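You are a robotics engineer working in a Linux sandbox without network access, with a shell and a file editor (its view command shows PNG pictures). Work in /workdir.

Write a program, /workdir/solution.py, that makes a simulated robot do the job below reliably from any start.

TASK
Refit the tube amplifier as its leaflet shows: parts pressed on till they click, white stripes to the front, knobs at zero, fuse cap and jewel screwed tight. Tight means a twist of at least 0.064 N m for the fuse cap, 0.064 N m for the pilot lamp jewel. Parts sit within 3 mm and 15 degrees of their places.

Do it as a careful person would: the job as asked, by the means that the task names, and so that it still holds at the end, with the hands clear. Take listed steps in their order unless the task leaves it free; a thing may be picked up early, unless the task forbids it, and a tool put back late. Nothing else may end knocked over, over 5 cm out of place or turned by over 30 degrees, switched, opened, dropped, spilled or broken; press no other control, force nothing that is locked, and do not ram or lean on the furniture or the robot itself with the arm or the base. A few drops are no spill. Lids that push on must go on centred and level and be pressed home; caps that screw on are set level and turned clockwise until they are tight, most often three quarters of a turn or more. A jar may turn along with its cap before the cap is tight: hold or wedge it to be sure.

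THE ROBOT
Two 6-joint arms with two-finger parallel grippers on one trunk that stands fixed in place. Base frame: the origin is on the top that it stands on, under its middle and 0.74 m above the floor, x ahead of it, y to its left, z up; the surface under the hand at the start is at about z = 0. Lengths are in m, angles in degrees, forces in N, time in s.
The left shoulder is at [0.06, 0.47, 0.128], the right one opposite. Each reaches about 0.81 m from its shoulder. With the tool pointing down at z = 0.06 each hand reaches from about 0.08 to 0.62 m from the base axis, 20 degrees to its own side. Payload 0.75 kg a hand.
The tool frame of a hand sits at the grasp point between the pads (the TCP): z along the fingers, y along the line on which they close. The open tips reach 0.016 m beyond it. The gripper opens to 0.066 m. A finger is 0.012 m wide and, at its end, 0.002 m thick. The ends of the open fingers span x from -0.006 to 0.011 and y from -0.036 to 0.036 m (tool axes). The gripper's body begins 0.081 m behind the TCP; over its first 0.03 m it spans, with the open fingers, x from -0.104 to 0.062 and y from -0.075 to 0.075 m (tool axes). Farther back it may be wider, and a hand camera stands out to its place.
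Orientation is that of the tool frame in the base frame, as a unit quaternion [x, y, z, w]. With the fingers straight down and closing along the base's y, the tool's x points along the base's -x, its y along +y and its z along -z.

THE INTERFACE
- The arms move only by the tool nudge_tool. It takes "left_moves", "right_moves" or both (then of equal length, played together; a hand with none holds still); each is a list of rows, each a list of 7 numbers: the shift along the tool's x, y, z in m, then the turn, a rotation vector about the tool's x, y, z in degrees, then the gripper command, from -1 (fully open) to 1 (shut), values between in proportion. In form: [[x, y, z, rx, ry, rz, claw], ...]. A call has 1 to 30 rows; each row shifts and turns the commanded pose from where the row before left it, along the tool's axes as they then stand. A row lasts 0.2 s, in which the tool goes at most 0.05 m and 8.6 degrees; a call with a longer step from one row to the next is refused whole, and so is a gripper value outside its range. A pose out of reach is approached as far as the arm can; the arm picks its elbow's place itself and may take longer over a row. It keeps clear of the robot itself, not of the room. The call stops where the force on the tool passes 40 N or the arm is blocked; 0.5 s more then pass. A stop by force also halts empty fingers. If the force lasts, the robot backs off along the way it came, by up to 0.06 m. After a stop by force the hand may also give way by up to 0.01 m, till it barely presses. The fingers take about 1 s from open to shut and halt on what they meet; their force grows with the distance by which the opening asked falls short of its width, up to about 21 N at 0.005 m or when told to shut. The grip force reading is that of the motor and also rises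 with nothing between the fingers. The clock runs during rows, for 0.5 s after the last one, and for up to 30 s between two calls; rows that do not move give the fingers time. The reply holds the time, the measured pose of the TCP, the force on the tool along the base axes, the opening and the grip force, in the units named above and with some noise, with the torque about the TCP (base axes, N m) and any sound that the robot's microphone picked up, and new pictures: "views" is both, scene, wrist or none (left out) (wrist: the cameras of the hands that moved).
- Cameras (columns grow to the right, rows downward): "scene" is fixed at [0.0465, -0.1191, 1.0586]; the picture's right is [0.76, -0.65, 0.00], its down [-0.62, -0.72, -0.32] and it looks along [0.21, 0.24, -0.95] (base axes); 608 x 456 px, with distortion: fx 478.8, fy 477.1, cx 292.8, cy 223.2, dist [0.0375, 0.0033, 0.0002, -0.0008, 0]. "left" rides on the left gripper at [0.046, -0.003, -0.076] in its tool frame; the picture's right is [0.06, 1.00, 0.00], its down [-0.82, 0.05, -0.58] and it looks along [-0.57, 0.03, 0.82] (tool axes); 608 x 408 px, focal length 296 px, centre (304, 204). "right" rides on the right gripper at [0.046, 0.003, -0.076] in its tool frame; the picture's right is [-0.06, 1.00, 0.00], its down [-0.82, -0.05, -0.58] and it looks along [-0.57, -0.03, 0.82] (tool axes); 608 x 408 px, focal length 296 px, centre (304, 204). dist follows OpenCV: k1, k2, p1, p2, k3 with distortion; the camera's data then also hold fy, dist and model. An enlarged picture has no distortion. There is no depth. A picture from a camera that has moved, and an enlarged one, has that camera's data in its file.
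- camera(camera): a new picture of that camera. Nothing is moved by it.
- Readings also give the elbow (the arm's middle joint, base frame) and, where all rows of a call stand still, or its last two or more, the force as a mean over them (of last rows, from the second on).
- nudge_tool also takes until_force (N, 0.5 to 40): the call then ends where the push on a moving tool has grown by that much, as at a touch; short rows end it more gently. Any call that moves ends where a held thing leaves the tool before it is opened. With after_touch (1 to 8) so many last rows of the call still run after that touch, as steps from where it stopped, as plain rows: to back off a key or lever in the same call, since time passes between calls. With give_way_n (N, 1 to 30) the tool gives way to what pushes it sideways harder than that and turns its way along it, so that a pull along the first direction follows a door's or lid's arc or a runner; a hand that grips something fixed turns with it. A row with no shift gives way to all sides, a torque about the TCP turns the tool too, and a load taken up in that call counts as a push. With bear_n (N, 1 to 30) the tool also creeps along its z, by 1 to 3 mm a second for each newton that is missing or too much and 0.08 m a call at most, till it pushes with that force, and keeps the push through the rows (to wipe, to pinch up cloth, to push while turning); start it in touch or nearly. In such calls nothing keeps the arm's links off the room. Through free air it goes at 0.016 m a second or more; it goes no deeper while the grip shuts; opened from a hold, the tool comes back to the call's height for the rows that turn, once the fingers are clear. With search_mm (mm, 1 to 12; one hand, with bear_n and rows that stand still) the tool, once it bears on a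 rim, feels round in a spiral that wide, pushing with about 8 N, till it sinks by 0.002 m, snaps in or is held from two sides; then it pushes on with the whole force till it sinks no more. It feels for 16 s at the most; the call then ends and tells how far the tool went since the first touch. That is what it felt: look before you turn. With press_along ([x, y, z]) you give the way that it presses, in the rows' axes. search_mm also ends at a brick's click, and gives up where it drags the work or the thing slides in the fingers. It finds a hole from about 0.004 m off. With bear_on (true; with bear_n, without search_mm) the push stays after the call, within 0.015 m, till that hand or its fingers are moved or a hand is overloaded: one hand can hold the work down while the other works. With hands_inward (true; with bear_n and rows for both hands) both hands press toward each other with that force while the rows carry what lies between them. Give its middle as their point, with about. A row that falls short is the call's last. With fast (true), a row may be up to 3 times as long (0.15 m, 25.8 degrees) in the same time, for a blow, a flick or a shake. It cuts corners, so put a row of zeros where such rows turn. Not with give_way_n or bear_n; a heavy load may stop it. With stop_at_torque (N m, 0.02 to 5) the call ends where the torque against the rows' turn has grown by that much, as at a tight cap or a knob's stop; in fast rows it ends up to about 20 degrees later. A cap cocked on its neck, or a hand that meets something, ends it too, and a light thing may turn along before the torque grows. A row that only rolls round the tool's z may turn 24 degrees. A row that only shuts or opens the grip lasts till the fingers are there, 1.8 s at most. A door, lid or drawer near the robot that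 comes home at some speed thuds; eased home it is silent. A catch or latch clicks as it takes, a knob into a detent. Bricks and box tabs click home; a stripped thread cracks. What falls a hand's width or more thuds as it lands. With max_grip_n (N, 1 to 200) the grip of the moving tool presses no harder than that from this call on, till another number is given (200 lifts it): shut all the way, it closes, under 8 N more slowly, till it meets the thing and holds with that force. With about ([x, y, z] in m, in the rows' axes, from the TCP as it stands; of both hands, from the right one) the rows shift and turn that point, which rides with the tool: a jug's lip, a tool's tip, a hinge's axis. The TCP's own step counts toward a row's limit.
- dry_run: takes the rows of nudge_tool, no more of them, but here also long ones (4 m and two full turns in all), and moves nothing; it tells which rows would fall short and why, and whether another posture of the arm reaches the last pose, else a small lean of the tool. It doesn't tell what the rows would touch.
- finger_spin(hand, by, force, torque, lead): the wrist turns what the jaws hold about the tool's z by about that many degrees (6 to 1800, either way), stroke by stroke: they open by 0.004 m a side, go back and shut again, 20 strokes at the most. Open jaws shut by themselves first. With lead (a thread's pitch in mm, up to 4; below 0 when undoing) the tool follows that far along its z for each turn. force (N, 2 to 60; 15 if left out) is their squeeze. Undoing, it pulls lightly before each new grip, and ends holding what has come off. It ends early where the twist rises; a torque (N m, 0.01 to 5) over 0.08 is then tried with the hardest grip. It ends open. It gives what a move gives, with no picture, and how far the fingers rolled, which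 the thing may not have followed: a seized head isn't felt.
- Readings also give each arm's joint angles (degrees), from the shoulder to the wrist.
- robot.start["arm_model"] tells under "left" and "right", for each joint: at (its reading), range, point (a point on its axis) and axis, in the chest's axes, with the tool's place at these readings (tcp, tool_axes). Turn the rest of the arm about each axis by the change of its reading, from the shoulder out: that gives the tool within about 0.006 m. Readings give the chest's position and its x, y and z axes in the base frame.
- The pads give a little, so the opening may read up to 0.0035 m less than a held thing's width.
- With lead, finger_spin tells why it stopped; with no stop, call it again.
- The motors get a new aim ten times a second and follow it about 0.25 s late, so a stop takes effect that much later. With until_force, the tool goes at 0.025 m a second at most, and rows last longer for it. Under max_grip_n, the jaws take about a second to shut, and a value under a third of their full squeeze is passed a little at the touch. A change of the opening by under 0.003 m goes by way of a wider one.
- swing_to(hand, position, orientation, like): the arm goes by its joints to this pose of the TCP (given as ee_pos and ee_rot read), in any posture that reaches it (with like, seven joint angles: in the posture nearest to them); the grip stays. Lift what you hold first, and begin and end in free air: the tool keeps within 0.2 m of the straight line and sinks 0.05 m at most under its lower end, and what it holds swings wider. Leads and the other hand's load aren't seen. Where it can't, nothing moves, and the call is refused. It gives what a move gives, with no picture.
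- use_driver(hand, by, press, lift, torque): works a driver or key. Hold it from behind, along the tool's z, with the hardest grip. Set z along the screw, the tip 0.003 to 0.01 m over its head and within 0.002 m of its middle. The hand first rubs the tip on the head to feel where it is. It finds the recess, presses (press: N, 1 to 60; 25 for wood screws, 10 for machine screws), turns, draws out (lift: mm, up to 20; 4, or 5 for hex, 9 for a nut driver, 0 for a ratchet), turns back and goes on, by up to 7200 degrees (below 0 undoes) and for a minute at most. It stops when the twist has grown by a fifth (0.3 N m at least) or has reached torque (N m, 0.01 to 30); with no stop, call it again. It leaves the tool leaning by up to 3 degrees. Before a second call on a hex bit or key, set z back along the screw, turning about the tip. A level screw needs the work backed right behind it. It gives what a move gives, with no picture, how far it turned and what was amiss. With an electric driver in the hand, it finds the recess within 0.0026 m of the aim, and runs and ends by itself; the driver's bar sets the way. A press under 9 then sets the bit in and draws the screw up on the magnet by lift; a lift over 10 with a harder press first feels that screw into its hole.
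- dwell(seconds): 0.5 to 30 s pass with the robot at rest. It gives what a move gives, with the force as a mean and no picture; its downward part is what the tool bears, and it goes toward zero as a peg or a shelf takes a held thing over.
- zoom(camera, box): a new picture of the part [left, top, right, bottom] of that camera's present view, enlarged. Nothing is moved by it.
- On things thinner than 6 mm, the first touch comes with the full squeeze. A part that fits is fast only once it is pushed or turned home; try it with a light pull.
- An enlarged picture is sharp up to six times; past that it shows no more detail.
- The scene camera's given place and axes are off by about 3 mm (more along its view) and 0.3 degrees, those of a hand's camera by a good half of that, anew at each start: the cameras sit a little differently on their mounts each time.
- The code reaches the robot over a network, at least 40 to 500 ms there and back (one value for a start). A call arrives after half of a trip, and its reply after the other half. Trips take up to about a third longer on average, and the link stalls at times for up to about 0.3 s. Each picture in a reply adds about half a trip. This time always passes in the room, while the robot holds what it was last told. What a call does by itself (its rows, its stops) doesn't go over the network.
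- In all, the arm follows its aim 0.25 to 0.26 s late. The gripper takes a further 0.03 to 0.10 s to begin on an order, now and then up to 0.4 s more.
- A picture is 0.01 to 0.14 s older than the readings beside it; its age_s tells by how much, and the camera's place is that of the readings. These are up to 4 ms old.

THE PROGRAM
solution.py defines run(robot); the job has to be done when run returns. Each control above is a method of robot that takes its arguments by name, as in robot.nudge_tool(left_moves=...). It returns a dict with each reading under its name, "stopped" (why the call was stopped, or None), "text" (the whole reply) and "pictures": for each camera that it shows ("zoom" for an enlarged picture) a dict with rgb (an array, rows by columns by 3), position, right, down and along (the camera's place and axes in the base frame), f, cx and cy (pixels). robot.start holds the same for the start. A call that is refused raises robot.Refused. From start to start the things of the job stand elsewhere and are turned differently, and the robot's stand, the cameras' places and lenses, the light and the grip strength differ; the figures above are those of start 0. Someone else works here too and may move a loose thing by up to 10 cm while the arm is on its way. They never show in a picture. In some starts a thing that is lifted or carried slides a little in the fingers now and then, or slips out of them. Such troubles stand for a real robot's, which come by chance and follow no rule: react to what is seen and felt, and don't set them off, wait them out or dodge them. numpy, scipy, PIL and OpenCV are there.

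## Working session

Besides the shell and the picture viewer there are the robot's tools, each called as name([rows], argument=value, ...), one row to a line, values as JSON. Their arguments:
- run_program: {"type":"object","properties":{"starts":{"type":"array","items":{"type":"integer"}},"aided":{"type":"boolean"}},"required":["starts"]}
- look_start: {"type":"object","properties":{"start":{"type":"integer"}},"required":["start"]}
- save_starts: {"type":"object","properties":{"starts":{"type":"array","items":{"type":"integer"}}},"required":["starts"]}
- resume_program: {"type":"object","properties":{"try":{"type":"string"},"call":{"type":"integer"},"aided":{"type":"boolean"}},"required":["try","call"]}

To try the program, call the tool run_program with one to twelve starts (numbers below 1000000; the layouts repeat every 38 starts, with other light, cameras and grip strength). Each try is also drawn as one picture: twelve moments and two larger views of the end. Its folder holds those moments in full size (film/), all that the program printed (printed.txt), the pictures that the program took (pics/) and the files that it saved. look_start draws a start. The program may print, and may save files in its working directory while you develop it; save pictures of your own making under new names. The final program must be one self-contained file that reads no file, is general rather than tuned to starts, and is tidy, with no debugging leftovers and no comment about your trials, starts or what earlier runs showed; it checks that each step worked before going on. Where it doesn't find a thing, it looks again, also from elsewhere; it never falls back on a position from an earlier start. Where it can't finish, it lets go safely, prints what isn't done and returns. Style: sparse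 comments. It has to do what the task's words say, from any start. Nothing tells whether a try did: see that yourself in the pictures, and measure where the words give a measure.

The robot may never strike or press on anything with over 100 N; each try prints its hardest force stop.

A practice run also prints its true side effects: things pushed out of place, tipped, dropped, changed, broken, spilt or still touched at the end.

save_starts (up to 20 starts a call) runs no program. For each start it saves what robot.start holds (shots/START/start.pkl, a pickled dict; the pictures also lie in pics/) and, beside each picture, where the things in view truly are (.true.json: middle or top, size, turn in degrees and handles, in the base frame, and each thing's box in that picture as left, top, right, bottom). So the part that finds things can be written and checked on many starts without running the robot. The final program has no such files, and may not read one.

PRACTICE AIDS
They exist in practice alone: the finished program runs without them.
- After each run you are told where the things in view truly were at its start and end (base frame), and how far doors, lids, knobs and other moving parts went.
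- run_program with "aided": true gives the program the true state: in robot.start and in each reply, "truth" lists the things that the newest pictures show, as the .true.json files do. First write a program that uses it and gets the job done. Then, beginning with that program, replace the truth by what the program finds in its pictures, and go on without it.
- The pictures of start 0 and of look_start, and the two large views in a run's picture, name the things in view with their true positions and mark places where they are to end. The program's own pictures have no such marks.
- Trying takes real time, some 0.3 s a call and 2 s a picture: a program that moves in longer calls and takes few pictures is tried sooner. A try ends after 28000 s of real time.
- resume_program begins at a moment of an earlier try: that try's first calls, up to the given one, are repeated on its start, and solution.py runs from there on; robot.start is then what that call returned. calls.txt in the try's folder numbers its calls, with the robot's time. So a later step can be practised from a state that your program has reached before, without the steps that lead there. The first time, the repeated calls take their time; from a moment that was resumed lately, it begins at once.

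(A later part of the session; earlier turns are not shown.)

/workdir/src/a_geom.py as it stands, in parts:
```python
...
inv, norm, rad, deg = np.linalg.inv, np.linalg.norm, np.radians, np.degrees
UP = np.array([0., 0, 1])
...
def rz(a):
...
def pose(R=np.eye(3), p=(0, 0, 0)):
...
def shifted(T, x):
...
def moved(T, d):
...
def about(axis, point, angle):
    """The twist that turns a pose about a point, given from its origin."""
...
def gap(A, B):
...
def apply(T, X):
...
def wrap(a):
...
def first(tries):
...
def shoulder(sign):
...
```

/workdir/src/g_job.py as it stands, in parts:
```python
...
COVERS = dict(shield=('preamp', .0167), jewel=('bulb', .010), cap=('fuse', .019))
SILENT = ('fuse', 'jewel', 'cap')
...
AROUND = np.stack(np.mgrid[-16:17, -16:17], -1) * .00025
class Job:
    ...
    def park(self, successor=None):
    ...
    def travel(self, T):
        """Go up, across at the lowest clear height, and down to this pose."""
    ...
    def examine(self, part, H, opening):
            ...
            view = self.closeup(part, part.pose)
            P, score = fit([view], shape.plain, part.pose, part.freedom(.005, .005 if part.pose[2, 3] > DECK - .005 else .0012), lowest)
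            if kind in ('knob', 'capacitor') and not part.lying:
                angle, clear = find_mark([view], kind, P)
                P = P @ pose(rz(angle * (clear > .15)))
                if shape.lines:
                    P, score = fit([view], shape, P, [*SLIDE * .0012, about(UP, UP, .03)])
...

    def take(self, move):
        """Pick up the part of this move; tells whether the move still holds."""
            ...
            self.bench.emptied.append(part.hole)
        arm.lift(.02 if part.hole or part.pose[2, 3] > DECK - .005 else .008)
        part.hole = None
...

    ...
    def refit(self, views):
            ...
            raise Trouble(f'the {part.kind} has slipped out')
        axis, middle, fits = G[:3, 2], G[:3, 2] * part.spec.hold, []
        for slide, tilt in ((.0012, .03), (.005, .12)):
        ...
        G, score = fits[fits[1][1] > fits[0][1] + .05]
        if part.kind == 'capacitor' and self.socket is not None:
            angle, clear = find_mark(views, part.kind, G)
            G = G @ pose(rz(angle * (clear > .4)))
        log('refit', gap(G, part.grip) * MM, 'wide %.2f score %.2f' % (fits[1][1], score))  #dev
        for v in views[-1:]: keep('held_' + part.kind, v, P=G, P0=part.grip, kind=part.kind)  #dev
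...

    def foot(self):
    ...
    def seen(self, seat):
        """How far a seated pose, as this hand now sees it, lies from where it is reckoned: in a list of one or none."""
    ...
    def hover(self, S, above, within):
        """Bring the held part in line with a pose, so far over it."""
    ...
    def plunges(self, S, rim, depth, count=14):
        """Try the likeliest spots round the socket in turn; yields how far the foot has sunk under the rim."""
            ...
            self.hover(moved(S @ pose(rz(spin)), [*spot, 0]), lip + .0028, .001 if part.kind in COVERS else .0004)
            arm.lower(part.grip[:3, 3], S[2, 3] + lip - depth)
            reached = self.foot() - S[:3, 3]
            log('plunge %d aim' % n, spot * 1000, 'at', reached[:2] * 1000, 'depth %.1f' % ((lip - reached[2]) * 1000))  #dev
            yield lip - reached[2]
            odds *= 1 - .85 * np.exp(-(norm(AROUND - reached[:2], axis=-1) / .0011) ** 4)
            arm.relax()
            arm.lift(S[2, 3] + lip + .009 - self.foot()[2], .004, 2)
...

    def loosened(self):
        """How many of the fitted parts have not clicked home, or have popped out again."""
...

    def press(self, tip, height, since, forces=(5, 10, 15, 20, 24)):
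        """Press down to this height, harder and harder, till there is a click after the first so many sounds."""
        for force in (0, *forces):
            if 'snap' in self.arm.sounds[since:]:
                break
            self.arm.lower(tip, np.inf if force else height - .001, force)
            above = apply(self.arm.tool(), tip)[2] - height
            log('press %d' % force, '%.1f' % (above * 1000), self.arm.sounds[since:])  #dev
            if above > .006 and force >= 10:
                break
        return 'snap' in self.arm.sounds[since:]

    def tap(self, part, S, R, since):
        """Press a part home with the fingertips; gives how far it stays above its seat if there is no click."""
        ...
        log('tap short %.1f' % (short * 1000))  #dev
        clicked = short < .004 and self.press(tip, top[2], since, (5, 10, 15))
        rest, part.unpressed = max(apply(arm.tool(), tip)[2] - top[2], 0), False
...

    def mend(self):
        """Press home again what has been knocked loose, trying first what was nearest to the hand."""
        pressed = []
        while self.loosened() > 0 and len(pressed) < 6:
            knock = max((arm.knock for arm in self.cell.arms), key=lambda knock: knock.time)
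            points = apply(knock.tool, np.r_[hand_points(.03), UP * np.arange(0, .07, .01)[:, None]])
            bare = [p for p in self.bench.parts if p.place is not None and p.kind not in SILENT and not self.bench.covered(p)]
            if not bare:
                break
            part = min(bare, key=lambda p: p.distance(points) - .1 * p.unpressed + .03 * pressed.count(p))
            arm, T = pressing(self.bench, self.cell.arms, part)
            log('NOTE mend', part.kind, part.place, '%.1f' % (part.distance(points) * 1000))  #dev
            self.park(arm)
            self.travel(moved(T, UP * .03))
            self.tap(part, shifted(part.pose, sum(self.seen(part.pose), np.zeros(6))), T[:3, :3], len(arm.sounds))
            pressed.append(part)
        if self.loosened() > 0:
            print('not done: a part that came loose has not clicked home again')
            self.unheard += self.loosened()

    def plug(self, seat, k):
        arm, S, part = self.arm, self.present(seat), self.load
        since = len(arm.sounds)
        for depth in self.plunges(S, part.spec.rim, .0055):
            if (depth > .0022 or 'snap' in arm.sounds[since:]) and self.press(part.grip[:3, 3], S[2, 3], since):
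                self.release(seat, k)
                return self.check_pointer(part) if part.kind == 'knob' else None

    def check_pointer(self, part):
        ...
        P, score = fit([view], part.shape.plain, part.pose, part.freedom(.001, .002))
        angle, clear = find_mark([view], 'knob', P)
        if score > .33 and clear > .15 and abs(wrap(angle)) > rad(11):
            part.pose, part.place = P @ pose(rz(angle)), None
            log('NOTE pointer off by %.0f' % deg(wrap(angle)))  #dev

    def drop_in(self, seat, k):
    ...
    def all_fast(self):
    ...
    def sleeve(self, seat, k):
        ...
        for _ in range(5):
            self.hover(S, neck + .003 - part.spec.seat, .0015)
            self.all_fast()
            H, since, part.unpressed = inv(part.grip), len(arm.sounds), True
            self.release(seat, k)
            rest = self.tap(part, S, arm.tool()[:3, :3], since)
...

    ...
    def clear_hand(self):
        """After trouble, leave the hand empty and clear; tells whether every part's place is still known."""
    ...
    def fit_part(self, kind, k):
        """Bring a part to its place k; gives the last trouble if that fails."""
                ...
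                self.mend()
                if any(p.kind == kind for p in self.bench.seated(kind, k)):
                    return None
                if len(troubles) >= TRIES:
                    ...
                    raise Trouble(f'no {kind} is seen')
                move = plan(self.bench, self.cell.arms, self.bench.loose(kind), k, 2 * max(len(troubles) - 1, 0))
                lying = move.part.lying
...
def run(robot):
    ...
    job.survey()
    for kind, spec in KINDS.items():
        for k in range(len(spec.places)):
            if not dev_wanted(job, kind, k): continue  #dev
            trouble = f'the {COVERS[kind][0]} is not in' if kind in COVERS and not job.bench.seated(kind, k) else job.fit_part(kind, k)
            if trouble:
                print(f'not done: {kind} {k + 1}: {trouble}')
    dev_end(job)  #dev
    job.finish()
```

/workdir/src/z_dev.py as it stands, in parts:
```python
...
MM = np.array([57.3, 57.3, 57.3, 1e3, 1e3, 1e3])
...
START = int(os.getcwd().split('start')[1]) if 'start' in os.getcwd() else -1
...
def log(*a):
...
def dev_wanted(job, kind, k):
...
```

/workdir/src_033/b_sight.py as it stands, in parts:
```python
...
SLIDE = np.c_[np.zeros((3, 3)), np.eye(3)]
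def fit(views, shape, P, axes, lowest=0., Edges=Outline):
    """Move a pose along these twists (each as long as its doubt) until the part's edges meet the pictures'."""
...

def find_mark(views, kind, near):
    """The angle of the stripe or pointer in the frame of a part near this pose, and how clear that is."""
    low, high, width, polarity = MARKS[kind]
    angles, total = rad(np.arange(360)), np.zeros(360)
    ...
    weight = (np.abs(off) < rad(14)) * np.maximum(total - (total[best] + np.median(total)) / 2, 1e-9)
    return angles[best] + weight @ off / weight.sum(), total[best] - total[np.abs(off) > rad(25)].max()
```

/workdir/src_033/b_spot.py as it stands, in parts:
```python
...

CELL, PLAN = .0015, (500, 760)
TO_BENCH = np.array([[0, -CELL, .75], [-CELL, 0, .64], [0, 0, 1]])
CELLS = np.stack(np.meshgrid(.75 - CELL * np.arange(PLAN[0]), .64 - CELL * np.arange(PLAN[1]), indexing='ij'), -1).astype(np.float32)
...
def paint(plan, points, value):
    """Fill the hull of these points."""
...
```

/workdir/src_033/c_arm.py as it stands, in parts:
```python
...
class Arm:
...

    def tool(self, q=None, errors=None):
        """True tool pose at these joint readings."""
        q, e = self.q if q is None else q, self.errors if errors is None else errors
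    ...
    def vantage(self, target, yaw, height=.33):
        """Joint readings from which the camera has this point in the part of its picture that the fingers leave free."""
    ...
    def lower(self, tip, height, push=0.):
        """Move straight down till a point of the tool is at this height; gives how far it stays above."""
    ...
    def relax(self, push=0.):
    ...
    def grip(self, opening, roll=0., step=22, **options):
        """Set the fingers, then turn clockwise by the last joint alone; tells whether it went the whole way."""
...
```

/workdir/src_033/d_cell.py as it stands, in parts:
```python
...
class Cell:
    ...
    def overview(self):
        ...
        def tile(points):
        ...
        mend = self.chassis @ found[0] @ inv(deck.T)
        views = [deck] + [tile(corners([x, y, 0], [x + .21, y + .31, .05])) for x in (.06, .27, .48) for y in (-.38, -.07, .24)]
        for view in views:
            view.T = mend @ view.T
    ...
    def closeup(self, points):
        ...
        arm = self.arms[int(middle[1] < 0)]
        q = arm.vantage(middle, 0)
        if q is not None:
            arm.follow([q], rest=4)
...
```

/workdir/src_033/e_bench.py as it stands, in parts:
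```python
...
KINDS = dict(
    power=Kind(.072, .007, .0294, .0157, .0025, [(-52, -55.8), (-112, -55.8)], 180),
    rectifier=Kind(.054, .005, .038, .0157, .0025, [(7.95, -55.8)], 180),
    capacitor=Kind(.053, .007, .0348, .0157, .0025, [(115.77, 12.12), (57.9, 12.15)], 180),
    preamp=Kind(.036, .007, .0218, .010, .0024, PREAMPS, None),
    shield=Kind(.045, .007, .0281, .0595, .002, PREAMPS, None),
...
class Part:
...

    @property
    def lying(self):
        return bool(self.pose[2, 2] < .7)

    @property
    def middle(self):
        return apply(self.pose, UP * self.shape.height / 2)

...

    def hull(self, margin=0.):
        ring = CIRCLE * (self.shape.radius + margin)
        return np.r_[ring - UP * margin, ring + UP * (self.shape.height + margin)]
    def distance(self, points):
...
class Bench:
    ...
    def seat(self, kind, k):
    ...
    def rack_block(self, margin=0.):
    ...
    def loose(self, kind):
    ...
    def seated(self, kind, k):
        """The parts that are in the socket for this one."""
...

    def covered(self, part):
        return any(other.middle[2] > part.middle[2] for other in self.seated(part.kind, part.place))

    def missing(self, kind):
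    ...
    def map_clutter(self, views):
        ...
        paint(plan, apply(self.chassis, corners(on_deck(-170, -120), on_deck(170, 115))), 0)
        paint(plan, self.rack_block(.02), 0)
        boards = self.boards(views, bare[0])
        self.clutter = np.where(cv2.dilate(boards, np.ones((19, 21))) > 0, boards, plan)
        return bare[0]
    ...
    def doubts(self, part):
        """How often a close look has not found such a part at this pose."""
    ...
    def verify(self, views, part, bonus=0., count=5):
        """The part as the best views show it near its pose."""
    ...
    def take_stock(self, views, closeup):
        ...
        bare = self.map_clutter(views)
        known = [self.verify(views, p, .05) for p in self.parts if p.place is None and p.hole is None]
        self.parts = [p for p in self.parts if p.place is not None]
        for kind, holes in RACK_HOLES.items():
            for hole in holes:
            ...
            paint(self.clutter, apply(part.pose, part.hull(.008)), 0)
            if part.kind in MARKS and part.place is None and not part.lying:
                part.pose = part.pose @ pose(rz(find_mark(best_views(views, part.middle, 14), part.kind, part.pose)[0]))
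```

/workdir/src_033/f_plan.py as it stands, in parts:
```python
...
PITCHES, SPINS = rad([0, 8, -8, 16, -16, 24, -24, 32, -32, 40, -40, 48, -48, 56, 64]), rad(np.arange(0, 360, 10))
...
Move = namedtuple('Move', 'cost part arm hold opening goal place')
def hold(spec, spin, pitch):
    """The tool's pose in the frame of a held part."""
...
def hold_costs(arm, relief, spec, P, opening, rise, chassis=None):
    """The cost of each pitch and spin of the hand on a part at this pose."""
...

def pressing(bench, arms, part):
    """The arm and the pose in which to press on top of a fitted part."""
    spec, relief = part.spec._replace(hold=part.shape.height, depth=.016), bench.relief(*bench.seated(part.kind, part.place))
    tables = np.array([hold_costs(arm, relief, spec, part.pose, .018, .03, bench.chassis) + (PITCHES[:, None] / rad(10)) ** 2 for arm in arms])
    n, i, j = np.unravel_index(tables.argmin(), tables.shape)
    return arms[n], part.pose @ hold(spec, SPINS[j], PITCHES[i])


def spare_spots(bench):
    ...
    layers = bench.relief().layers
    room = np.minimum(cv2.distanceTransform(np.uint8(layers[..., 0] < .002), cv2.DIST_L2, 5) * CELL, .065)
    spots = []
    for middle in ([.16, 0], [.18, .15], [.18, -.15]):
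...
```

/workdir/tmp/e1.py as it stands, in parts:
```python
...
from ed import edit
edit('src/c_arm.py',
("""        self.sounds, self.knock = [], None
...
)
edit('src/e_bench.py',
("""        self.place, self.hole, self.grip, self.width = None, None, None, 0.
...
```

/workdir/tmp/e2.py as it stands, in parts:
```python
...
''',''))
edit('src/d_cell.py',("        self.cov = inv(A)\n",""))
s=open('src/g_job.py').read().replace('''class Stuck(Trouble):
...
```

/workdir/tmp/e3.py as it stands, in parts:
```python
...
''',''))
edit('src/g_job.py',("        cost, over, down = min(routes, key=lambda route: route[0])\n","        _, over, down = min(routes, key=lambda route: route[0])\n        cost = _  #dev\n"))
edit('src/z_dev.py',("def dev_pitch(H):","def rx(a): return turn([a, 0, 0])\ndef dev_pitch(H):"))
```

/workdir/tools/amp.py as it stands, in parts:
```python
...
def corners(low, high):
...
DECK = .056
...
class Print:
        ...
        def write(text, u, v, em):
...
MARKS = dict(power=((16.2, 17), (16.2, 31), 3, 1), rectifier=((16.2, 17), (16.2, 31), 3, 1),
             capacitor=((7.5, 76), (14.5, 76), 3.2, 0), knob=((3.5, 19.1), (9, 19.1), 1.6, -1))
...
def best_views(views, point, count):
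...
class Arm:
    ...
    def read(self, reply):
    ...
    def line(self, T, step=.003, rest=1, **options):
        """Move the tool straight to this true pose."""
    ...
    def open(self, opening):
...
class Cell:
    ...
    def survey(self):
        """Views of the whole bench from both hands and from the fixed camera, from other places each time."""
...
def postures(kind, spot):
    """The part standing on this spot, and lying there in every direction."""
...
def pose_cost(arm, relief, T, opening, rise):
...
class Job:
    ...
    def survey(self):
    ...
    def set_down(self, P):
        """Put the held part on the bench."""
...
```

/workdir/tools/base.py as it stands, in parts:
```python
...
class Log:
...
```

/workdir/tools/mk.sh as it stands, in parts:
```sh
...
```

```bash
cd /workdir && cat > tmp/e4.py <<'E'
import sys; sys.path.insert(0,'tools')
from ed import edit
edit('src/b_spot.py',("PLAN = .0015, (500, 760)","PLAN = .0015, (560, 760)"))
edit('src/d_cell.py',
("""        views = [deck] + [tile(corners([x, y, 0], [x + .21, y + .31, .05])) for x in (.06, .27, .48) for y in (-.38, -.07, .24)]
""","""        rows = (.06, .27, .48) if self.surveys == 1 else (-.08, .11, .3, .48)
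        views = [deck] + [tile(corners([x, y, 0], [x + .21, y + .31, .05])) for x in rows for y in (-.38, -.07, .24)]
"""),
("""        q = arm.vantage(middle, 0)
""","""        way = middle - shoulder(arm.sign)
        q = arm.vantage(middle, np.arctan2(way[1], way[0]) * (middle[0] < .1))
"""))
edit('src/e_bench.py',
("""        paint(plan, self.rack_block(.02), 0)
""","""        paint(plan, self.rack_block(.02), 0)
        paint(plan, corners([-.1, -.35, 0], [.02, .35, 0]), 0)
"""),
('''    def covered(self, part):
        return any(other.middle[2] > part.middle[2] for other in self.seated(part.kind, part.place))
''','''    def filled(self, kind, k):
        return any(p.kind == kind for p in self.seated(kind, k))

    def cover(self, part):
        return first(other for other in self.seated(part.kind, part.place) if other.middle[2] > part.middle[2])

    def choices(self, kind, k):
        """The loose parts for a socket, or the one that already stands in it."""
        return [p for p in self.loose(kind) if p.on_deck and norm((p.pose - self.seat(kind, k))[:2, 3]) < .012] or self.loose(kind)
'''),
('''    @property
    def middle(self):
''','''    @property
    def on_deck(self):
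        return bool(self.pose[2, 3] > DECK - .005)

    @property
    def middle(self):
'''),
("""        known = [self.verify(views, p, .05) for p in self.parts if p.place is None and p.hole is None]
        self.parts = [p for p in self.parts if p.place is not None]
""","""        known = [self.verify(views, p, .05) for p in self.parts if not p.on_deck and p.hole is None]
        self.parts = [p for p in self.parts if p.place is not None or p.on_deck and self.doubts(p) < 2]
"""),
("if part.kind in MARKS and part.place is None and not part.lying:","if part.kind in MARKS and not part.on_deck and not part.lying:"))
edit('src/f_plan.py',
('''def pressing(bench, arms, part):
    """The arm and the pose in which to press on top of a fitted part."""
    spec, relief = part.spec._replace(hold=part.shape.height, depth=.016), bench.relief(*bench.seated(part.kind, part.place))
    tables = np.array([hold_costs(arm, relief, spec, part.pose, .018, .03, bench.chassis) + (PITCHES[:, None] / rad(10)) ** 2 for arm in arms])
    n, i, j = np.unravel_index(tables.argmin(), tables.shape)
    return arms[n], part.pose @ hold(spec, SPINS[j], PITCHES[i])
''','''def access(bench, arms, part, spec, opening, rise):
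    """The best way for a hand to get at a fitted part."""
    relief, dislike = bench.relief(*bench.seated(part.kind, part.place)), (PITCHES[:, None] / rad(10)) ** 2
    tables = np.array([hold_costs(arm, relief, spec, part.pose, opening, rise, bench.chassis) + dislike for arm in arms])
    n, i, j = np.unravel_index(tables.argmin(), tables.shape)
    return Move(tables.min(), part, arms[n], hold(spec, SPINS[j], PITCHES[i]), opening, None, None)
'''),
("cv2.DIST_L2, 5) * CELL, .065)\n","cv2.DIST_L2, 5) * CELL, .065) - (CELLS[..., 0] < .08)\n"))
edit('src/g_job.py',
(".005 if part.pose[2, 3] > DECK - .005 else .0012",".005 if part.on_deck else .0012"),
("part.hole or part.pose[2, 3] > DECK - .005 else","part.hole or part.on_deck else"),
("""            arm.lower(part.grip[:3, 3], S[2, 3] + lip - depth)
            reached = self.foot() - S[:3, 3]
""","""            aimed = self.foot() - S[:3, 3]
            arm.lower(part.grip[:3, 3], S[2, 3] + lip - depth)
            reached = self.foot() - S[:3, 3]
"""),
("""            odds *= 1 - .85 * np.exp(-(norm(AROUND - reached[:2], axis=-1) / .0011) ** 4)
""","""            for tried, sure in ((aimed, .5), (reached, .8)):
                odds *= 1 - sure * np.exp(-(norm(AROUND - tried[:2], axis=-1) / .0011) ** 4)
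"""),
('''    def press(self, tip, height, since, forces=(5, 10, 15, 20, 24)):
        """Press down to this height, harder and harder, till there is a click after the first so many sounds."""
        for force in (0, *forces):
            if 'snap' in self.arm.sounds[since:]:
                break
            self.arm.lower(tip, np.inf if force else height - .001, force)
            above = apply(self.arm.tool(), tip)[2] - height
            log('press %d' % force, '%.1f' % (above * 1000), self.arm.sounds[since:])  #dev
            if above > .006 and force >= 10:
                break
        return 'snap' in self.arm.sounds[since:]
''','''    def press(self, tip, height, since, most=15):
        """Press down to this height, harder and harder, till there is a click after the first so many sounds."""
        arm = self.arm
        for force in range(0, most + 1, 5):
            if arm.clicked(since):
                return True
            arm.lower(tip, np.inf if force else height - .001, force)
            above = apply(arm.tool(), tip)[2] - height
            log('press %d' % force, '%.1f' % (above * 1000), arm.sounds[since:])  #dev
            if above > .006 and force >= 10:
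                break
        if not arm.clicked(since):
            arm.relax(3)
        return arm.clicked(since)
'''),
("self.press(tip, top[2], since, (5, 10, 15))","self.press(tip, top[2], since)"),
('''            bare = [p for p in self.bench.parts if p.place is not None and p.kind not in SILENT and not self.bench.covered(p)]
            if not bare:
                break
            part = min(bare, key=lambda p: p.distance(points) - .1 * p.unpressed + .03 * pressed.count(p))
            arm, T = pressing(self.bench, self.cell.arms, part)
            log('NOTE mend', part.kind, part.place, '%.1f' % (part.distance(points) * 1000))  #dev
            self.park(arm)
            self.travel(moved(T, UP * .03))
            self.tap(part, shifted(part.pose, sum(self.seen(part.pose), np.zeros(6))), T[:3, :3], len(arm.sounds))
            pressed.append(part)
        if self.loosened() > 0:
            print('not done: a part that came loose has not clicked home again')
            self.unheard += self.loosened()
''','''            fitted = [p for p in bench.parts if p.place is not None and p.kind not in SILENT and not (p.kind == 'bulb' and bench.cover(p))]
            if not fitted:
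                break
            part = min(fitted, key=lambda p: p.distance(points) + .03 * tried.count(p) + .01 * bool(bench.cover(p)) - .1 * p.unpressed)
            log('NOTE mend', part.kind, part.place, '%.1f' % (part.distance(points) * 1000))  #dev
            tried.append(bench.cover(part) or part)
            if bench.cover(part):
                self.pull_off(bench.cover(part))
            else:
                self.press_again(part)
        if self.loosened() > 0:
            print('not done: a part that came loose has not clicked home again')
            self.unheard += self.loosened()

    def press_again(self, part):
        move = access(self.bench, self.cell.arms, part, part.spec._replace(hold=part.shape.height, depth=.016), .018, .03)
        T = part.pose @ move.hold
        self.park(move.arm)
        self.travel(moved(T, UP * .03))
        self.tap(part, shifted(part.pose, sum(self.seen(part.pose), np.zeros(6))), T[:3, :3], len(move.arm.sounds))

    def pull_off(self, part):
        if self.take(access(self.bench, self.cell.arms, part, part.spec, part.spec.width + .009, part.spec.rim + .012)):
            self.socket = part.pose
            self.clear_hand()
'''),
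("""        pressed = []
        while self.loosened() > 0 and len(pressed) < 6:
""","""        bench, tried = self.bench, []
        while self.loosened() > 0 and len(tried) < 7:
"""),
("""        since = len(arm.sounds)
        for depth in self.plunges(S, part.spec.rim, .0055):
            if (depth > .0022 or 'snap' in arm.sounds[since:]) and self.press(part.grip[:3, 3], S[2, 3], since):
""","""        since, most = len(arm.sounds), 15 if part.kind == 'knob' else 25
        for depth in self.plunges(S, part.spec.rim, .0055):
            if (depth > .0022 or arm.clicked(since)) and self.press(part.grip[:3, 3], S[2, 3], since, most):
"""),
("""            self.hover(S, neck + .003 - part.spec.seat, .0015)
            self.all_fast()
""","""            self.hover(S, neck + .003 - part.spec.seat, .0015)
            arm.relax(3)
            self.all_fast()
"""),
("""                if any(p.kind == kind for p in self.bench.seated(kind, k)):
""","""                if self.bench.filled(kind, k):
"""),
("self.cell.arms, self.bench.loose(kind), k,","self.cell.arms, self.bench.choices(kind, k), k,"),
('''    for kind, spec in KINDS.items():
        for k in range(len(spec.places)):
            if not dev_wanted(job, kind, k): continue  #dev
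            trouble = f'the {COVERS[kind][0]} is not in' if kind in COVERS and not job.bench.seated(kind, k) else job.fit_part(kind, k)
            if trouble:
                print(f'not done: {kind} {k + 1}: {trouble}')
''','''    steps = [(kind, k) for kind, spec in KINDS.items() for k in range(len(spec.places))]
    steps = [step for step in steps if dev_wanted(job, *step)]  #dev
    for _ in range(2 * len(steps)):
        step = first(step for step in steps if not job.bench.filled(*step))
        if step is None:
            break
        kind, k = step
        trouble = f'the {COVERS[kind][0]} is not in' if kind in COVERS and not job.bench.seated(kind, k) else job.fit_part(kind, k)
        if trouble:
            steps.remove(step)
            print(f'not done: {kind} {k + 1}: {trouble}')
'''))
edit('src/c_arm.py',
('''    def tool(self, q=None, errors=None):
''','''    def clicked(self, since):
        """Whether the last sound after the first so many is a click."""
        return self.sounds[since:][-1:] == ['snap']

    def tool(self, q=None, errors=None):
'''))
E
python tmp/e4.py; cat /tmp/bash_jobs.1000/3448ce800ae8/stdout /tmp/bash_jobs.1000/3448ce800ae8/stderr
```

```text
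2
677

real	11m39.019s
user	22m17.380s
sys	0m14.730s
```

```bash
cd /workdir && cat > tmp/r2.py <<'E'
import sys; sys.path.insert(0,'tools')
from kv import *
R=pickle.load(open('tmp/r1.pkl','rb'))
for kind in KINDS:
    r=[x for x in R if x[1]==kind]
    if not r: continue
    s=np.array([[o[1] for o in x[4]] for x in r])
    print(kind,len(r),'narrow pct',np.percentile(s[:,0],[1,10,50,90]),'gainB',np.percentile(s[:,1]-s[:,0],[10,50,90,99]),'gainC',np.percentile(s[:,2:].max(1)-s[:,:2].max(1),[50,90,99]))
show=[]
for f,kind,G,P,out in R:
    s=np.array([o[1] for o in out]);b=s.argmax()
    if s[b]>s[0]+.04:
        d=gap(out[b][0],P)*MM
        if abs(d[1])>3 or abs(d[2])>5 or norm(d[3:])>1.5: print(f[14:32],s,d); show.append((f,kind,P,out[b][0]))
pickle.dump(show,open('tmp/show.pkl','wb'))
E
python tmp/r2.py | cut -c1-150
```

```text
power 50 narrow pct [0.34 0.53 0.57 0.6 ] gainB [-0.    0.    0.01  0.18] gainC [0.   0.   0.02]
rectifier 28 narrow pct [0.35 0.38 0.47 0.49] gainB [-0.    0.    0.01  0.04] gainC [0.   0.   0.06]
capacitor 78 narrow pct [0.45 0.49 0.59 0.76] gainB [-0.    0.    0.02  0.08] gainC [0.   0.   0.05]
preamp 74 narrow pct [0.45 0.48 0.54 0.59] gainB [-0.07 -0.01  0.    0.06] gainC [-0.    0.    0.02]
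shield 94 narrow pct [0.22 0.65 0.68 0.85] gainB [-0.    0.    0.01  0.44] gainC [0.   0.   0.01]
bulb 28 narrow pct [0.63 0.65 0.71 0.76] gainB [-0.    0.    0.01  0.02] gainC [-0.    0.    0.01]
fuse 44 narrow pct [0.51 0.54 0.61 0.64] gainB [-0.03  0.    0.02  0.04] gainC [0.01 0.04 0.05]
jewel 27 narrow pct [0.49 0.49 0.54 0.58] gainB [-0.    0.    0.01  0.03] gainC [-0.    0.05  0.07]
cap 28 narrow pct [0.32 0.35 0.39 0.48] gainB [-0.01  0.    0.03  0.04] gainC [0.   0.03 0.03]
knob 226 narrow pct [0.35 0.44 0.66 0.76] gainB [-0.03 -0.01  0.07  0.29] gainC [-0.01  0.01  0.26]
211/k044_held_fuse [0.62 0.63 0.66 0.42 0.68 0.38 0.66] [  0.06 -12.43  -0.01  -6.01  -0.05  -3.27]
211/k046_held_fuse [0.61 0.65 0.66 0.46 0.68 0.45 0.64] [ 0.16 -5.08  0.05 -2.31 -0.11 -1.66]
211/k047_held_fuse [0.59 0.58 0.59 0.64 0.59 0.6  0.58] [ 0.34  6.46  0.02  3.1  -0.18  1.68]
213/k050_held_fuse [0.63 0.64 0.64 0.49 0.67 0.43 0.63] [ 0.06 -8.83 -0.01 -4.74 -0.03 -1.35]
213/k059_held_jewe [0.54 0.54 0.54 0.55 0.6  0.54 0.55] [ -0.22 -16.92   0.04  -7.14  -0.01   0.65]
214/k046_held_fuse [0.61 0.63 0.63 0.59 0.46 0.55 0.67] [-0.66 -0.35  0.   -2.05  0.12  3.42]
214/k059_held_knob [0.45 0.67 0.68 0.68 0.43 0.48 0.68] [ 4.1  -0.81 16.85 -0.54 -0.15  1.4 ]
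214/k060_held_knob [0.42 0.64 0.65 0.65 0.3  0.34 0.64] [ 4.47 -1.39 16.51 -0.67 -0.23  1.49]
214/k061_held_knob [0.4  0.64 0.27 0.64 0.33 0.47 0.64] [ 5.99 -0.22 13.57 -0.55 -0.27  1.5 ]
214/k062_held_knob [0.38 0.62 0.61 0.63 0.27 0.28 0.61] [ 5.89  1.15 12.19 -0.33 -0.17  1.42]
214/k063_held_knob [0.35 0.57 0.56 0.56 0.25 0.22 0.56] [ 5.21  1.7  10.23 -0.39 -0.1   1.66]
214/k064_held_knob [0.39 0.6  0.6  0.59 0.23 0.23 0.59] [ 4.09  1.78  7.37 -0.16 -0.15  1.21]
214/k090_held_knob [0.69 0.76 0.61 0.69 0.65 0.68 0.29] [-1.12 -3.79 -1.6  -0.75  0.53 -0.99]
214/k099_held_knob [0.26 0.67 0.35 0.65 0.23 0.32 0.35] [-2.47 10.2  15.19  1.26  0.63 -1.57]
214/k100_held_knob [0.37 0.34 0.55 0.67 0.43 0.68 0.34] [-0.61  9.67 15.18  0.64  0.03 -1.29]
214/k101_held_knob [0.36 0.52 0.43 0.69 0.45 0.69 0.33] [-0.49 10.72 14.71  0.01 -0.23  1.42]
214/k102_held_knob [0.41 0.55 0.42 0.72 0.44 0.61 0.34] [-0.85 10.97 15.54  0.22 -0.16  1.45]
214/k103_held_knob [0.4  0.48 0.44 0.7  0.44 0.64 0.31] [-1.29 11.01 15.32  0.25  0.05  1.67]
214/k104_held_knob [0.39 0.7  0.44 0.66 0.45 0.68 0.32] [-1.   10.97 14.99  0.17 -0.01  1.82]
214/k105_held_knob [0.42 0.51 0.46 0.72 0.47 0.72 0.33] [-0.79 11.09 14.91  0.13 -0.11  1.91]
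214/k106_held_knob [0.43 0.5  0.44 0.73 0.46 0.74 0.33] [-0.76 10.78 15.37  0.12 -0.11  1.89]
214/k107_held_knob [0.42 0.51 0.45 0.71 0.46 0.73 0.39] [-0.82 10.98 14.68  0.07 -0.08  1.97]
214/k108_held_knob [0.39 0.51 0.43 0.67 0.43 0.62 0.33] [-1.53 11.13 15.08  0.17  0.1   1.81]
214/k109_held_knob [0.42 0.43 0.44 0.69 0.35 0.71 0.3 ] [-1.17 11.31 15.05 -0.03 -0.06  2.45]
214/k110_held_knob [0.42 0.5  0.43 0.69 0.46 0.66 0.33] [-1.53 10.92 15.19  0.11  0.11  2.02]
214/k111_held_knob [0.43 0.48 0.4  0.71 0.33 0.74 0.34] [-0.87 11.26 14.94  0.04 -0.1   2.26]
214/k112_held_knob [0.41 0.71 0.41 0.71 0.44 0.72 0.32] [-0.82 11.5  14.62  0.02 -0.08  2.32]
214/k113_held_knob [0.41 0.53 0.51 0.73 0.33 0.73 0.31] [-0.77 11.17 14.49 -0.   -0.1   2.26]
214/k114_held_knob [0.41 0.53 0.47 0.69 0.44 0.62 0.31] [-0.59 11.12 14.67  0.08 -0.09  2.04]
214/k116_held_knob [0.37 0.5  0.41 0.6  0.36 0.6  0.31] [-1.64 10.99 14.9  -0.02  0.23  2.42]
214/k118_held_knob [0.32 0.44 0.44 0.55 0.37 0.56 0.28] [-2.69 11.37 14.78  0.07  0.33  2.27]
215/k057_held_cap. [0.34 0.37 0.37 0.37 0.32 0.38 0.37] [-0.69 13.56 -0.15 -1.06 -0.43  6.46]
216/k051_held_jewe [0.56 0.56 0.56 0.48 0.62 0.47 0.49] [ -0.6  -20.39   0.08  -9.02  -0.28   1.45]
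216/k057_held_cap. [0.35 0.4  0.4  0.42 0.34 0.43 0.39] [ 0.21 14.01  0.01 -0.85 -0.38  6.15]
217/k056_held_cap. [0.39 0.4  0.38 0.43 0.38 0.43 0.4 ] [ 0.41 10.9  -0.12 -0.96 -0.26  5.64]
220/k046_held_fuse [0.54 0.55 0.56 0.55 0.42 0.44 0.59] [ 0.52 -0.15 -0.   -3.27 -0.02  5.59]
220/k052_held_jewe [0.53 0.52 0.53 0.51 0.58 0.52 0.51] [ -0.26 -19.7    0.01  -9.96  -0.14   3.43]
221/k011_held_rect [0.35 0.35 0.35 0.43 0.27 0.25 0.35] [ 0.72  1.43  0.04  2.02 -1.42 -0.17]
221/k016_held_capa [0.67 0.56 0.56 0.73 0.43 0.42 0.56] [-0.38  2.25  0.47  3.93  0.51 -1.31]
221/k017_held_capa [0.56 0.67 0.67 0.72 0.33 0.62 0.72] [-0.37  2.37 -0.23  3.96  0.48 -1.24]
221/k018_held_capa [0.69 0.69 0.69 0.73 0.45 0.55 0.73] [-0.35  2.25  0.39  3.69  0.45 -1.04]
221/k032_held_capa [0.46 0.46 0.46 0.51 0.24 0.31 0.51] [ 0.1   4.24 -0.01 -1.24 -0.04 -1.37]
221/k073_held_fuse [0.61 0.61 0.6  0.61 0.67 0.39 0.61] [ -0.42 -10.89   0.05  -5.43   0.19  -2.46]
221/k078_held_jewe [0.5  0.47 0.54 0.48 0.56 0.44 0.48] [ -0.11 -19.44  -0.01  -9.38  -0.2    2.97]
221/k086_held_knob [0.58 0.69 0.7  0.69 0.35 0.4  0.71] [ 3.41 -0.19 27.54 -0.01  0.06  0.03]
221/k087_held_knob [0.58 0.66 0.67 0.64 0.38 0.34 0.67] [ 3.68  0.05 29.87  0.03  0.08 -0.04]
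221/k088_held_knob [0.59 0.64 0.66 0.65 0.37 0.35 0.65] [ 4.11  0.36 29.83  0.06  0.05 -0.09]
221/k089_held_knob [0.6  0.66 0.65 0.65 0.37 0.43 0.66] [ 5.69  0.49 29.89 -0.03 -0.01  0.11]
```

```bash
cd /workdir && cat > tmp/e5.py <<'E'
import sys; sys.path.insert(0,'tools')
from ed import edit
s=open('src/g_job.py').read()
a=s.index("        axis, middle, fits = G[:3, 2], G[:3, 2] * part.spec.hold, []")
b=s.index("        if part.kind == 'capacitor' and self.socket is not None:")
s=s[:a]+'''        fits = [part.fit_held(views, part.shape, G, .0012, .03)]
        for lean in (0,) if part.kind in SILENT else (0, .15, -.15):
            Q = shifted(G, about([0, 1, 0], G[:3, 2] * part.spec.hold, lean))
            Q = part.fit_held(views, part.shape.plain, Q, .005, .07 if lean else .12)[0]
            if part.kind == 'knob':
                Q = marked(views, part.kind, Q, .15)
            fits.append(part.fit_held(views, part.shape, Q, .0012, .03))
        G, score = max(fits, key=lambda f: f[1] + .05 * (f is fits[0]))
'''+s[b:]
open('src/g_job.py','w').write(s)
edit('src/g_job.py',
("""            angle, clear = find_mark(views, part.kind, G)
            G = G @ pose(rz(angle * (clear > .4)))
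""","""            G = marked(views, part.kind, G, .4)
"""),
("""                angle, clear = find_mark([view], kind, P)
                P = P @ pose(rz(angle * (clear > .15)))
""","""                P = marked([view], kind, P, .15)
"""),
("""        angle, clear = find_mark([view], 'knob', P)
        if score > .33 and clear > .15 and abs(wrap(angle)) > rad(11):
            part.pose, part.place = P @ pose(rz(angle)), None
            log('NOTE pointer off by %.0f' % deg(wrap(angle)))  #dev
""","""        P = marked([view], 'knob', P, .15)
        if score > .33 and abs(gap(P, part.pose)[2]) > rad(11):
            log('NOTE pointer off by %.0f' % deg(gap(P, part.pose)[2]))  #dev
            part.pose, part.place = P, None
"""),
("(fits[1][1], score)","(max(f[1] for f in fits[1:]), score)"))
edit('src/e_bench.py',
("part.pose = part.pose @ pose(rz(find_mark(best_views(views, part.middle, 14), part.kind, part.pose)[0]))","part.pose = marked(best_views(views, part.middle, 14), part.kind, part.pose, -1)"),
('''    def hull(self, margin=0.):
''','''    def fit_held(self, views, shape, G, slide, tilt):
        """Fit its pose in the hand, where it can slide and tilt between the pads."""
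        axis, middle = G[:3, 2], G[:3, 2] * self.spec.hold
        axes = [*SLIDE * [[slide], [.0007], [slide]], about([0, 1, 0], middle, tilt), about([1, 0, 0], middle, .0005 / shape.height)]
        return fit(views, shape, G, axes + [about(axis, axis, .04)] * bool(shape.lines))

    def hull(self, margin=0.):
'''))
edit('src/b_sight.py',
('''def find_mark(views, kind, near):
    """The angle of the stripe or pointer in the frame of a part near this pose, and how clear that is."""
''','''def marked(views, kind, near, least):
    """This pose of a part, turned to its stripe or pointer if that shows clearly enough."""
'''),
("""    return angles[best] + weight @ off / weight.sum(), total[best] - total[np.abs(off) > rad(25)].max()
""","""    clear = total[best] - total[np.abs(off) > rad(25)].max() > least
    return near @ pose(rz(angles[best] + weight @ off / weight.sum())) if clear else near
"""))
E
python tmp/e5.py; grep -n "find_mark" src/*.py; sh tools/mk.sh; python tools/mock.py 114 2>&1 | tail -3; sed -n 1,20p tools/mock.py | cut -c1-160; sed -n 36,80p tools/mock.py | cut -c1-180
```

```text
crash IndexError: index 500 is out of bounds for axis 0 with size 500
sim 114 calls 50 pics 9 cpu 5
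import sys,types; sys.path.insert(0,'/workdir/tools'); sys.path.insert(0,'/workdir/tmp')
import os,pickle,numpy as np,amp
from t2 import *
s=int(sys.argv[1]);b,A=bench_of(s);rng=np.random.default_rng(s);start=pickle.load(open('shots/%d/start.pkl'%(s%38),'rb'));os.chdir('tmp')
if len(sys.argv)>2:
    c=b.loose('capacitor')[0];c.pose=postures('capacitor',apply(b.chassis,on_deck(0,135,-56)))[1].pose
    c=b.loose('preamp')[0];c.pose=postures('preamp',apply(b.rack,[-.06,0,.02]))[5].pose;c.hole=None
    c=b.loose('shield')[0];c.pose=postures('shield',c.pose[:3,3])[7].pose
    c=b.loose('knob')[0];c.pose=postures('knob',c.pose[:3,3])[3].pose
    c=b.loose('cap')[0];c.pose=postures('cap',c.pose[:3,3])[11].pose
    c=b.loose('fuse')[0];c.pose=postures('fuse',np.array([.15,.2,0]))[11].pose;c.hole=None
    c=b.loose('power')[0];c.pose=postures('power',np.array([.17,.28,0]))[2].pose;c.hole=None
class R:
    Refused=KeyboardInterrupt
    def __init__(r): r.start=start;r.t=0;r.calls=0;r.S={a.side:[a.aim.copy(),a.q.copy(),.066] for a in A};r.turn=0;r.pics=0
    def nudge_tool(r,left_moves=None,right_moves=None,**o):
        side='left' if left_moves else 'right';rows=left_moves or right_moves;S=r.S[side];a=job.cell.arms[side=='right'];r.calls+=1;r.t+=.8+.2*len(rows);stop=No
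        assert len(rows)<=30
        for w in rows:
            assert norm(w[:3])<=.05 and (norm(w[3:6])<=8.6 or norm(w[3:5])<1e-6 and abs(w[5])<=24),w
        if z<.0005 and p.kind not in SILENT and (job.load is None)==(p.kind=='shield') and (job.socket is not None or p.place is not None) and not hasattr(p,'snapped'): text='heard
        T,e=chain(a.sign,S[1])[:2]
        return {'t':r.t,'text':text,'stopped':stop,side+'_width':S[2],side+'_wrist_force':[0,0,0],side+'_torque':[0,0,0],side+'_joint angles':np.insert(deg(S[1]),2,0),side+'_ee_rot
r=R();CUR=[None];J=amp.Job
def init(self,robot,old=J.__init__):
    global job;old(self,robot);job=self
J.__init__=init
def sv(self):
    self.park();self.bench=b;self.cell.chassis=b.chassis
    for x,y in zip(self.cell.arms,A): x.errors=y.errors;x.follow([AWAY])
def cu(self,part,P): CUR[0]=part;r.pics+=1;return types.SimpleNamespace(open=np.ones(2))
J.survey=sv;J.closeup=cu;amp.Cell.offset=lambda *a:None;amp.keep=lambda *a,**k:0;amp.dev_trouble=lambda j:0
amp.fit=lambda v,sh,P,ax,*a,**k:(shifted(P,rng.normal(size=len(ax))*.15@np.array(ax)),.7);amp.find_mark=lambda *a:(0.,1.)
amp.run(r);print('sim %.0f calls %d pics %d cpu %.0f'%(r.t,r.calls,r.pics,time.process_time()))
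```

```bash
cd /workdir && sed -i "s/amp.find_mark=lambda \*a:(0.,1.)/amp.marked=lambda v,k,P,l:P/; s/^s=int(sys.argv\[1\]);b,A=bench_of(s);/s=int(sys.argv[1]);b,A=bench_of(s);b.clutter=np.pad(b.clutter,((0,PLAN[0]-len(b.clutter)),(0,0)));/" tools/mock.py && python tools/mock.py 114 2>&1 | tail -3; cat > tmp/x_exp.py <<'E'

ONLY = {224: ['capacitor'], 225: [('preamp', 0), ('shield', 0), ('knob', 0)], 226: [('preamp', 1), ('shield', 1)], 227: [('knob', 2), ('knob', 3)]}
DONE = set()
def strand(job, kind, spot, lying):
    b = job.bench; relief = None; best = None
    for part in b.loose(kind):
        relief = b.relief(part); sp = part.spec
        for arm in job.cell.arms:
            a = hold_costs(arm, relief, sp, part.pose, sp.width + .012, .04)
            for P in ([p.pose for p in postures(kind, np.array(spot))[1:]] if lying else [pose(p=spot)]):
                for i in ([-1, -2] if lying else [0]):
                    for j in (a[i].argsort()[:3] if lying else range(0, 36, 3)):
                        H = hold(sp, SPINS[j], PITCHES[i]); Q = P @ pose(rz(-SPINS[j])) if lying else P
                        c = a[i, j] + pose_cost(arm, relief, Q @ H, .05, .04)
                        if best is None or c < best[0]: best = c, part, arm, H, Q
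    c, part, arm, H, Q = best
    log('NOTE strand', kind, '%.0f' % c)
    for _ in range(2):
        if job.take(Move(0, part, arm, H, part.spec.width + .012, Q, None)):
            job.set_down(Q); b.parts.remove(part); b.parts = [p for p in b.parts if p.kind != kind or p.place is not None or len(ONLY[START]) == 1]
            job.survey()
            for p in b.loose(kind)[:]:
                if p.pose[0, 3] > .05 and len(ONLY[START]) > 1 and any(o.pose[0, 3] < .05 for o in b.loose(kind)): p.place = 9; job.unheard += 1
            return
old_fit = Job.fit_part
def fit_part(self, kind, k):
    if (START, kind) in ((224, 'capacitor'), (225, 'shield'), (225, 'knob')) and kind not in DONE:
        DONE.add(kind)
        try: strand(self, kind, dict(capacitor=[-.02, .2, 0], shield=[-.01, -.2, 0], knob=[0, .14, 0])[kind], kind != 'knob')
        except Trouble as t: log('NOTE strand failed', t); self.upset = True
    return old_fit(self, kind, k)
Job.fit_part = fit_part
old_slide, old_fast = Job.slide_over, Job.all_fast
def slide_over(self, seat):
    out = old_slide(self, seat)
    if START == 226 and 'pop' not in DONE:
        DONE.add('pop'); DONE.add('mute')
        T = self.arm.tool()
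        for d in (.0025, -.003, .004, -.0045, .0055, -.006):
            self.arm.line(moved(T, [d, 0, .002]), free=False)
            self.arm.line(moved(T, [d, 0, .008]), free=False)
            if self.loosened() > 0: break
        self.arm.line(moved(T, [0, 0, .004]), free=False)
    return out
def all_fast(self):
    if 'mute' in DONE: return DONE.remove('mute')
    old_fast(self)
Job.slide_over, Job.all_fast = slide_over, all_fast
old_hover = Job.hover
def hover(self, S, above, within):
    if START == 227 and 'off' not in DONE and self.socket is not None: S = S @ pose(rz(rad(-20)))
    old_hover(self, S, above, within)
old_check = Job.check_pointer
def check_pointer(self, part):
    DONE.add('off'); old_check(self, part)
Job.hover, Job.check_pointer = hover, check_pointer
E
sh tools/mk.sh tmp/x_exp.py
```

```text
sim 1238 calls 547 pics 77 cpu 48
```

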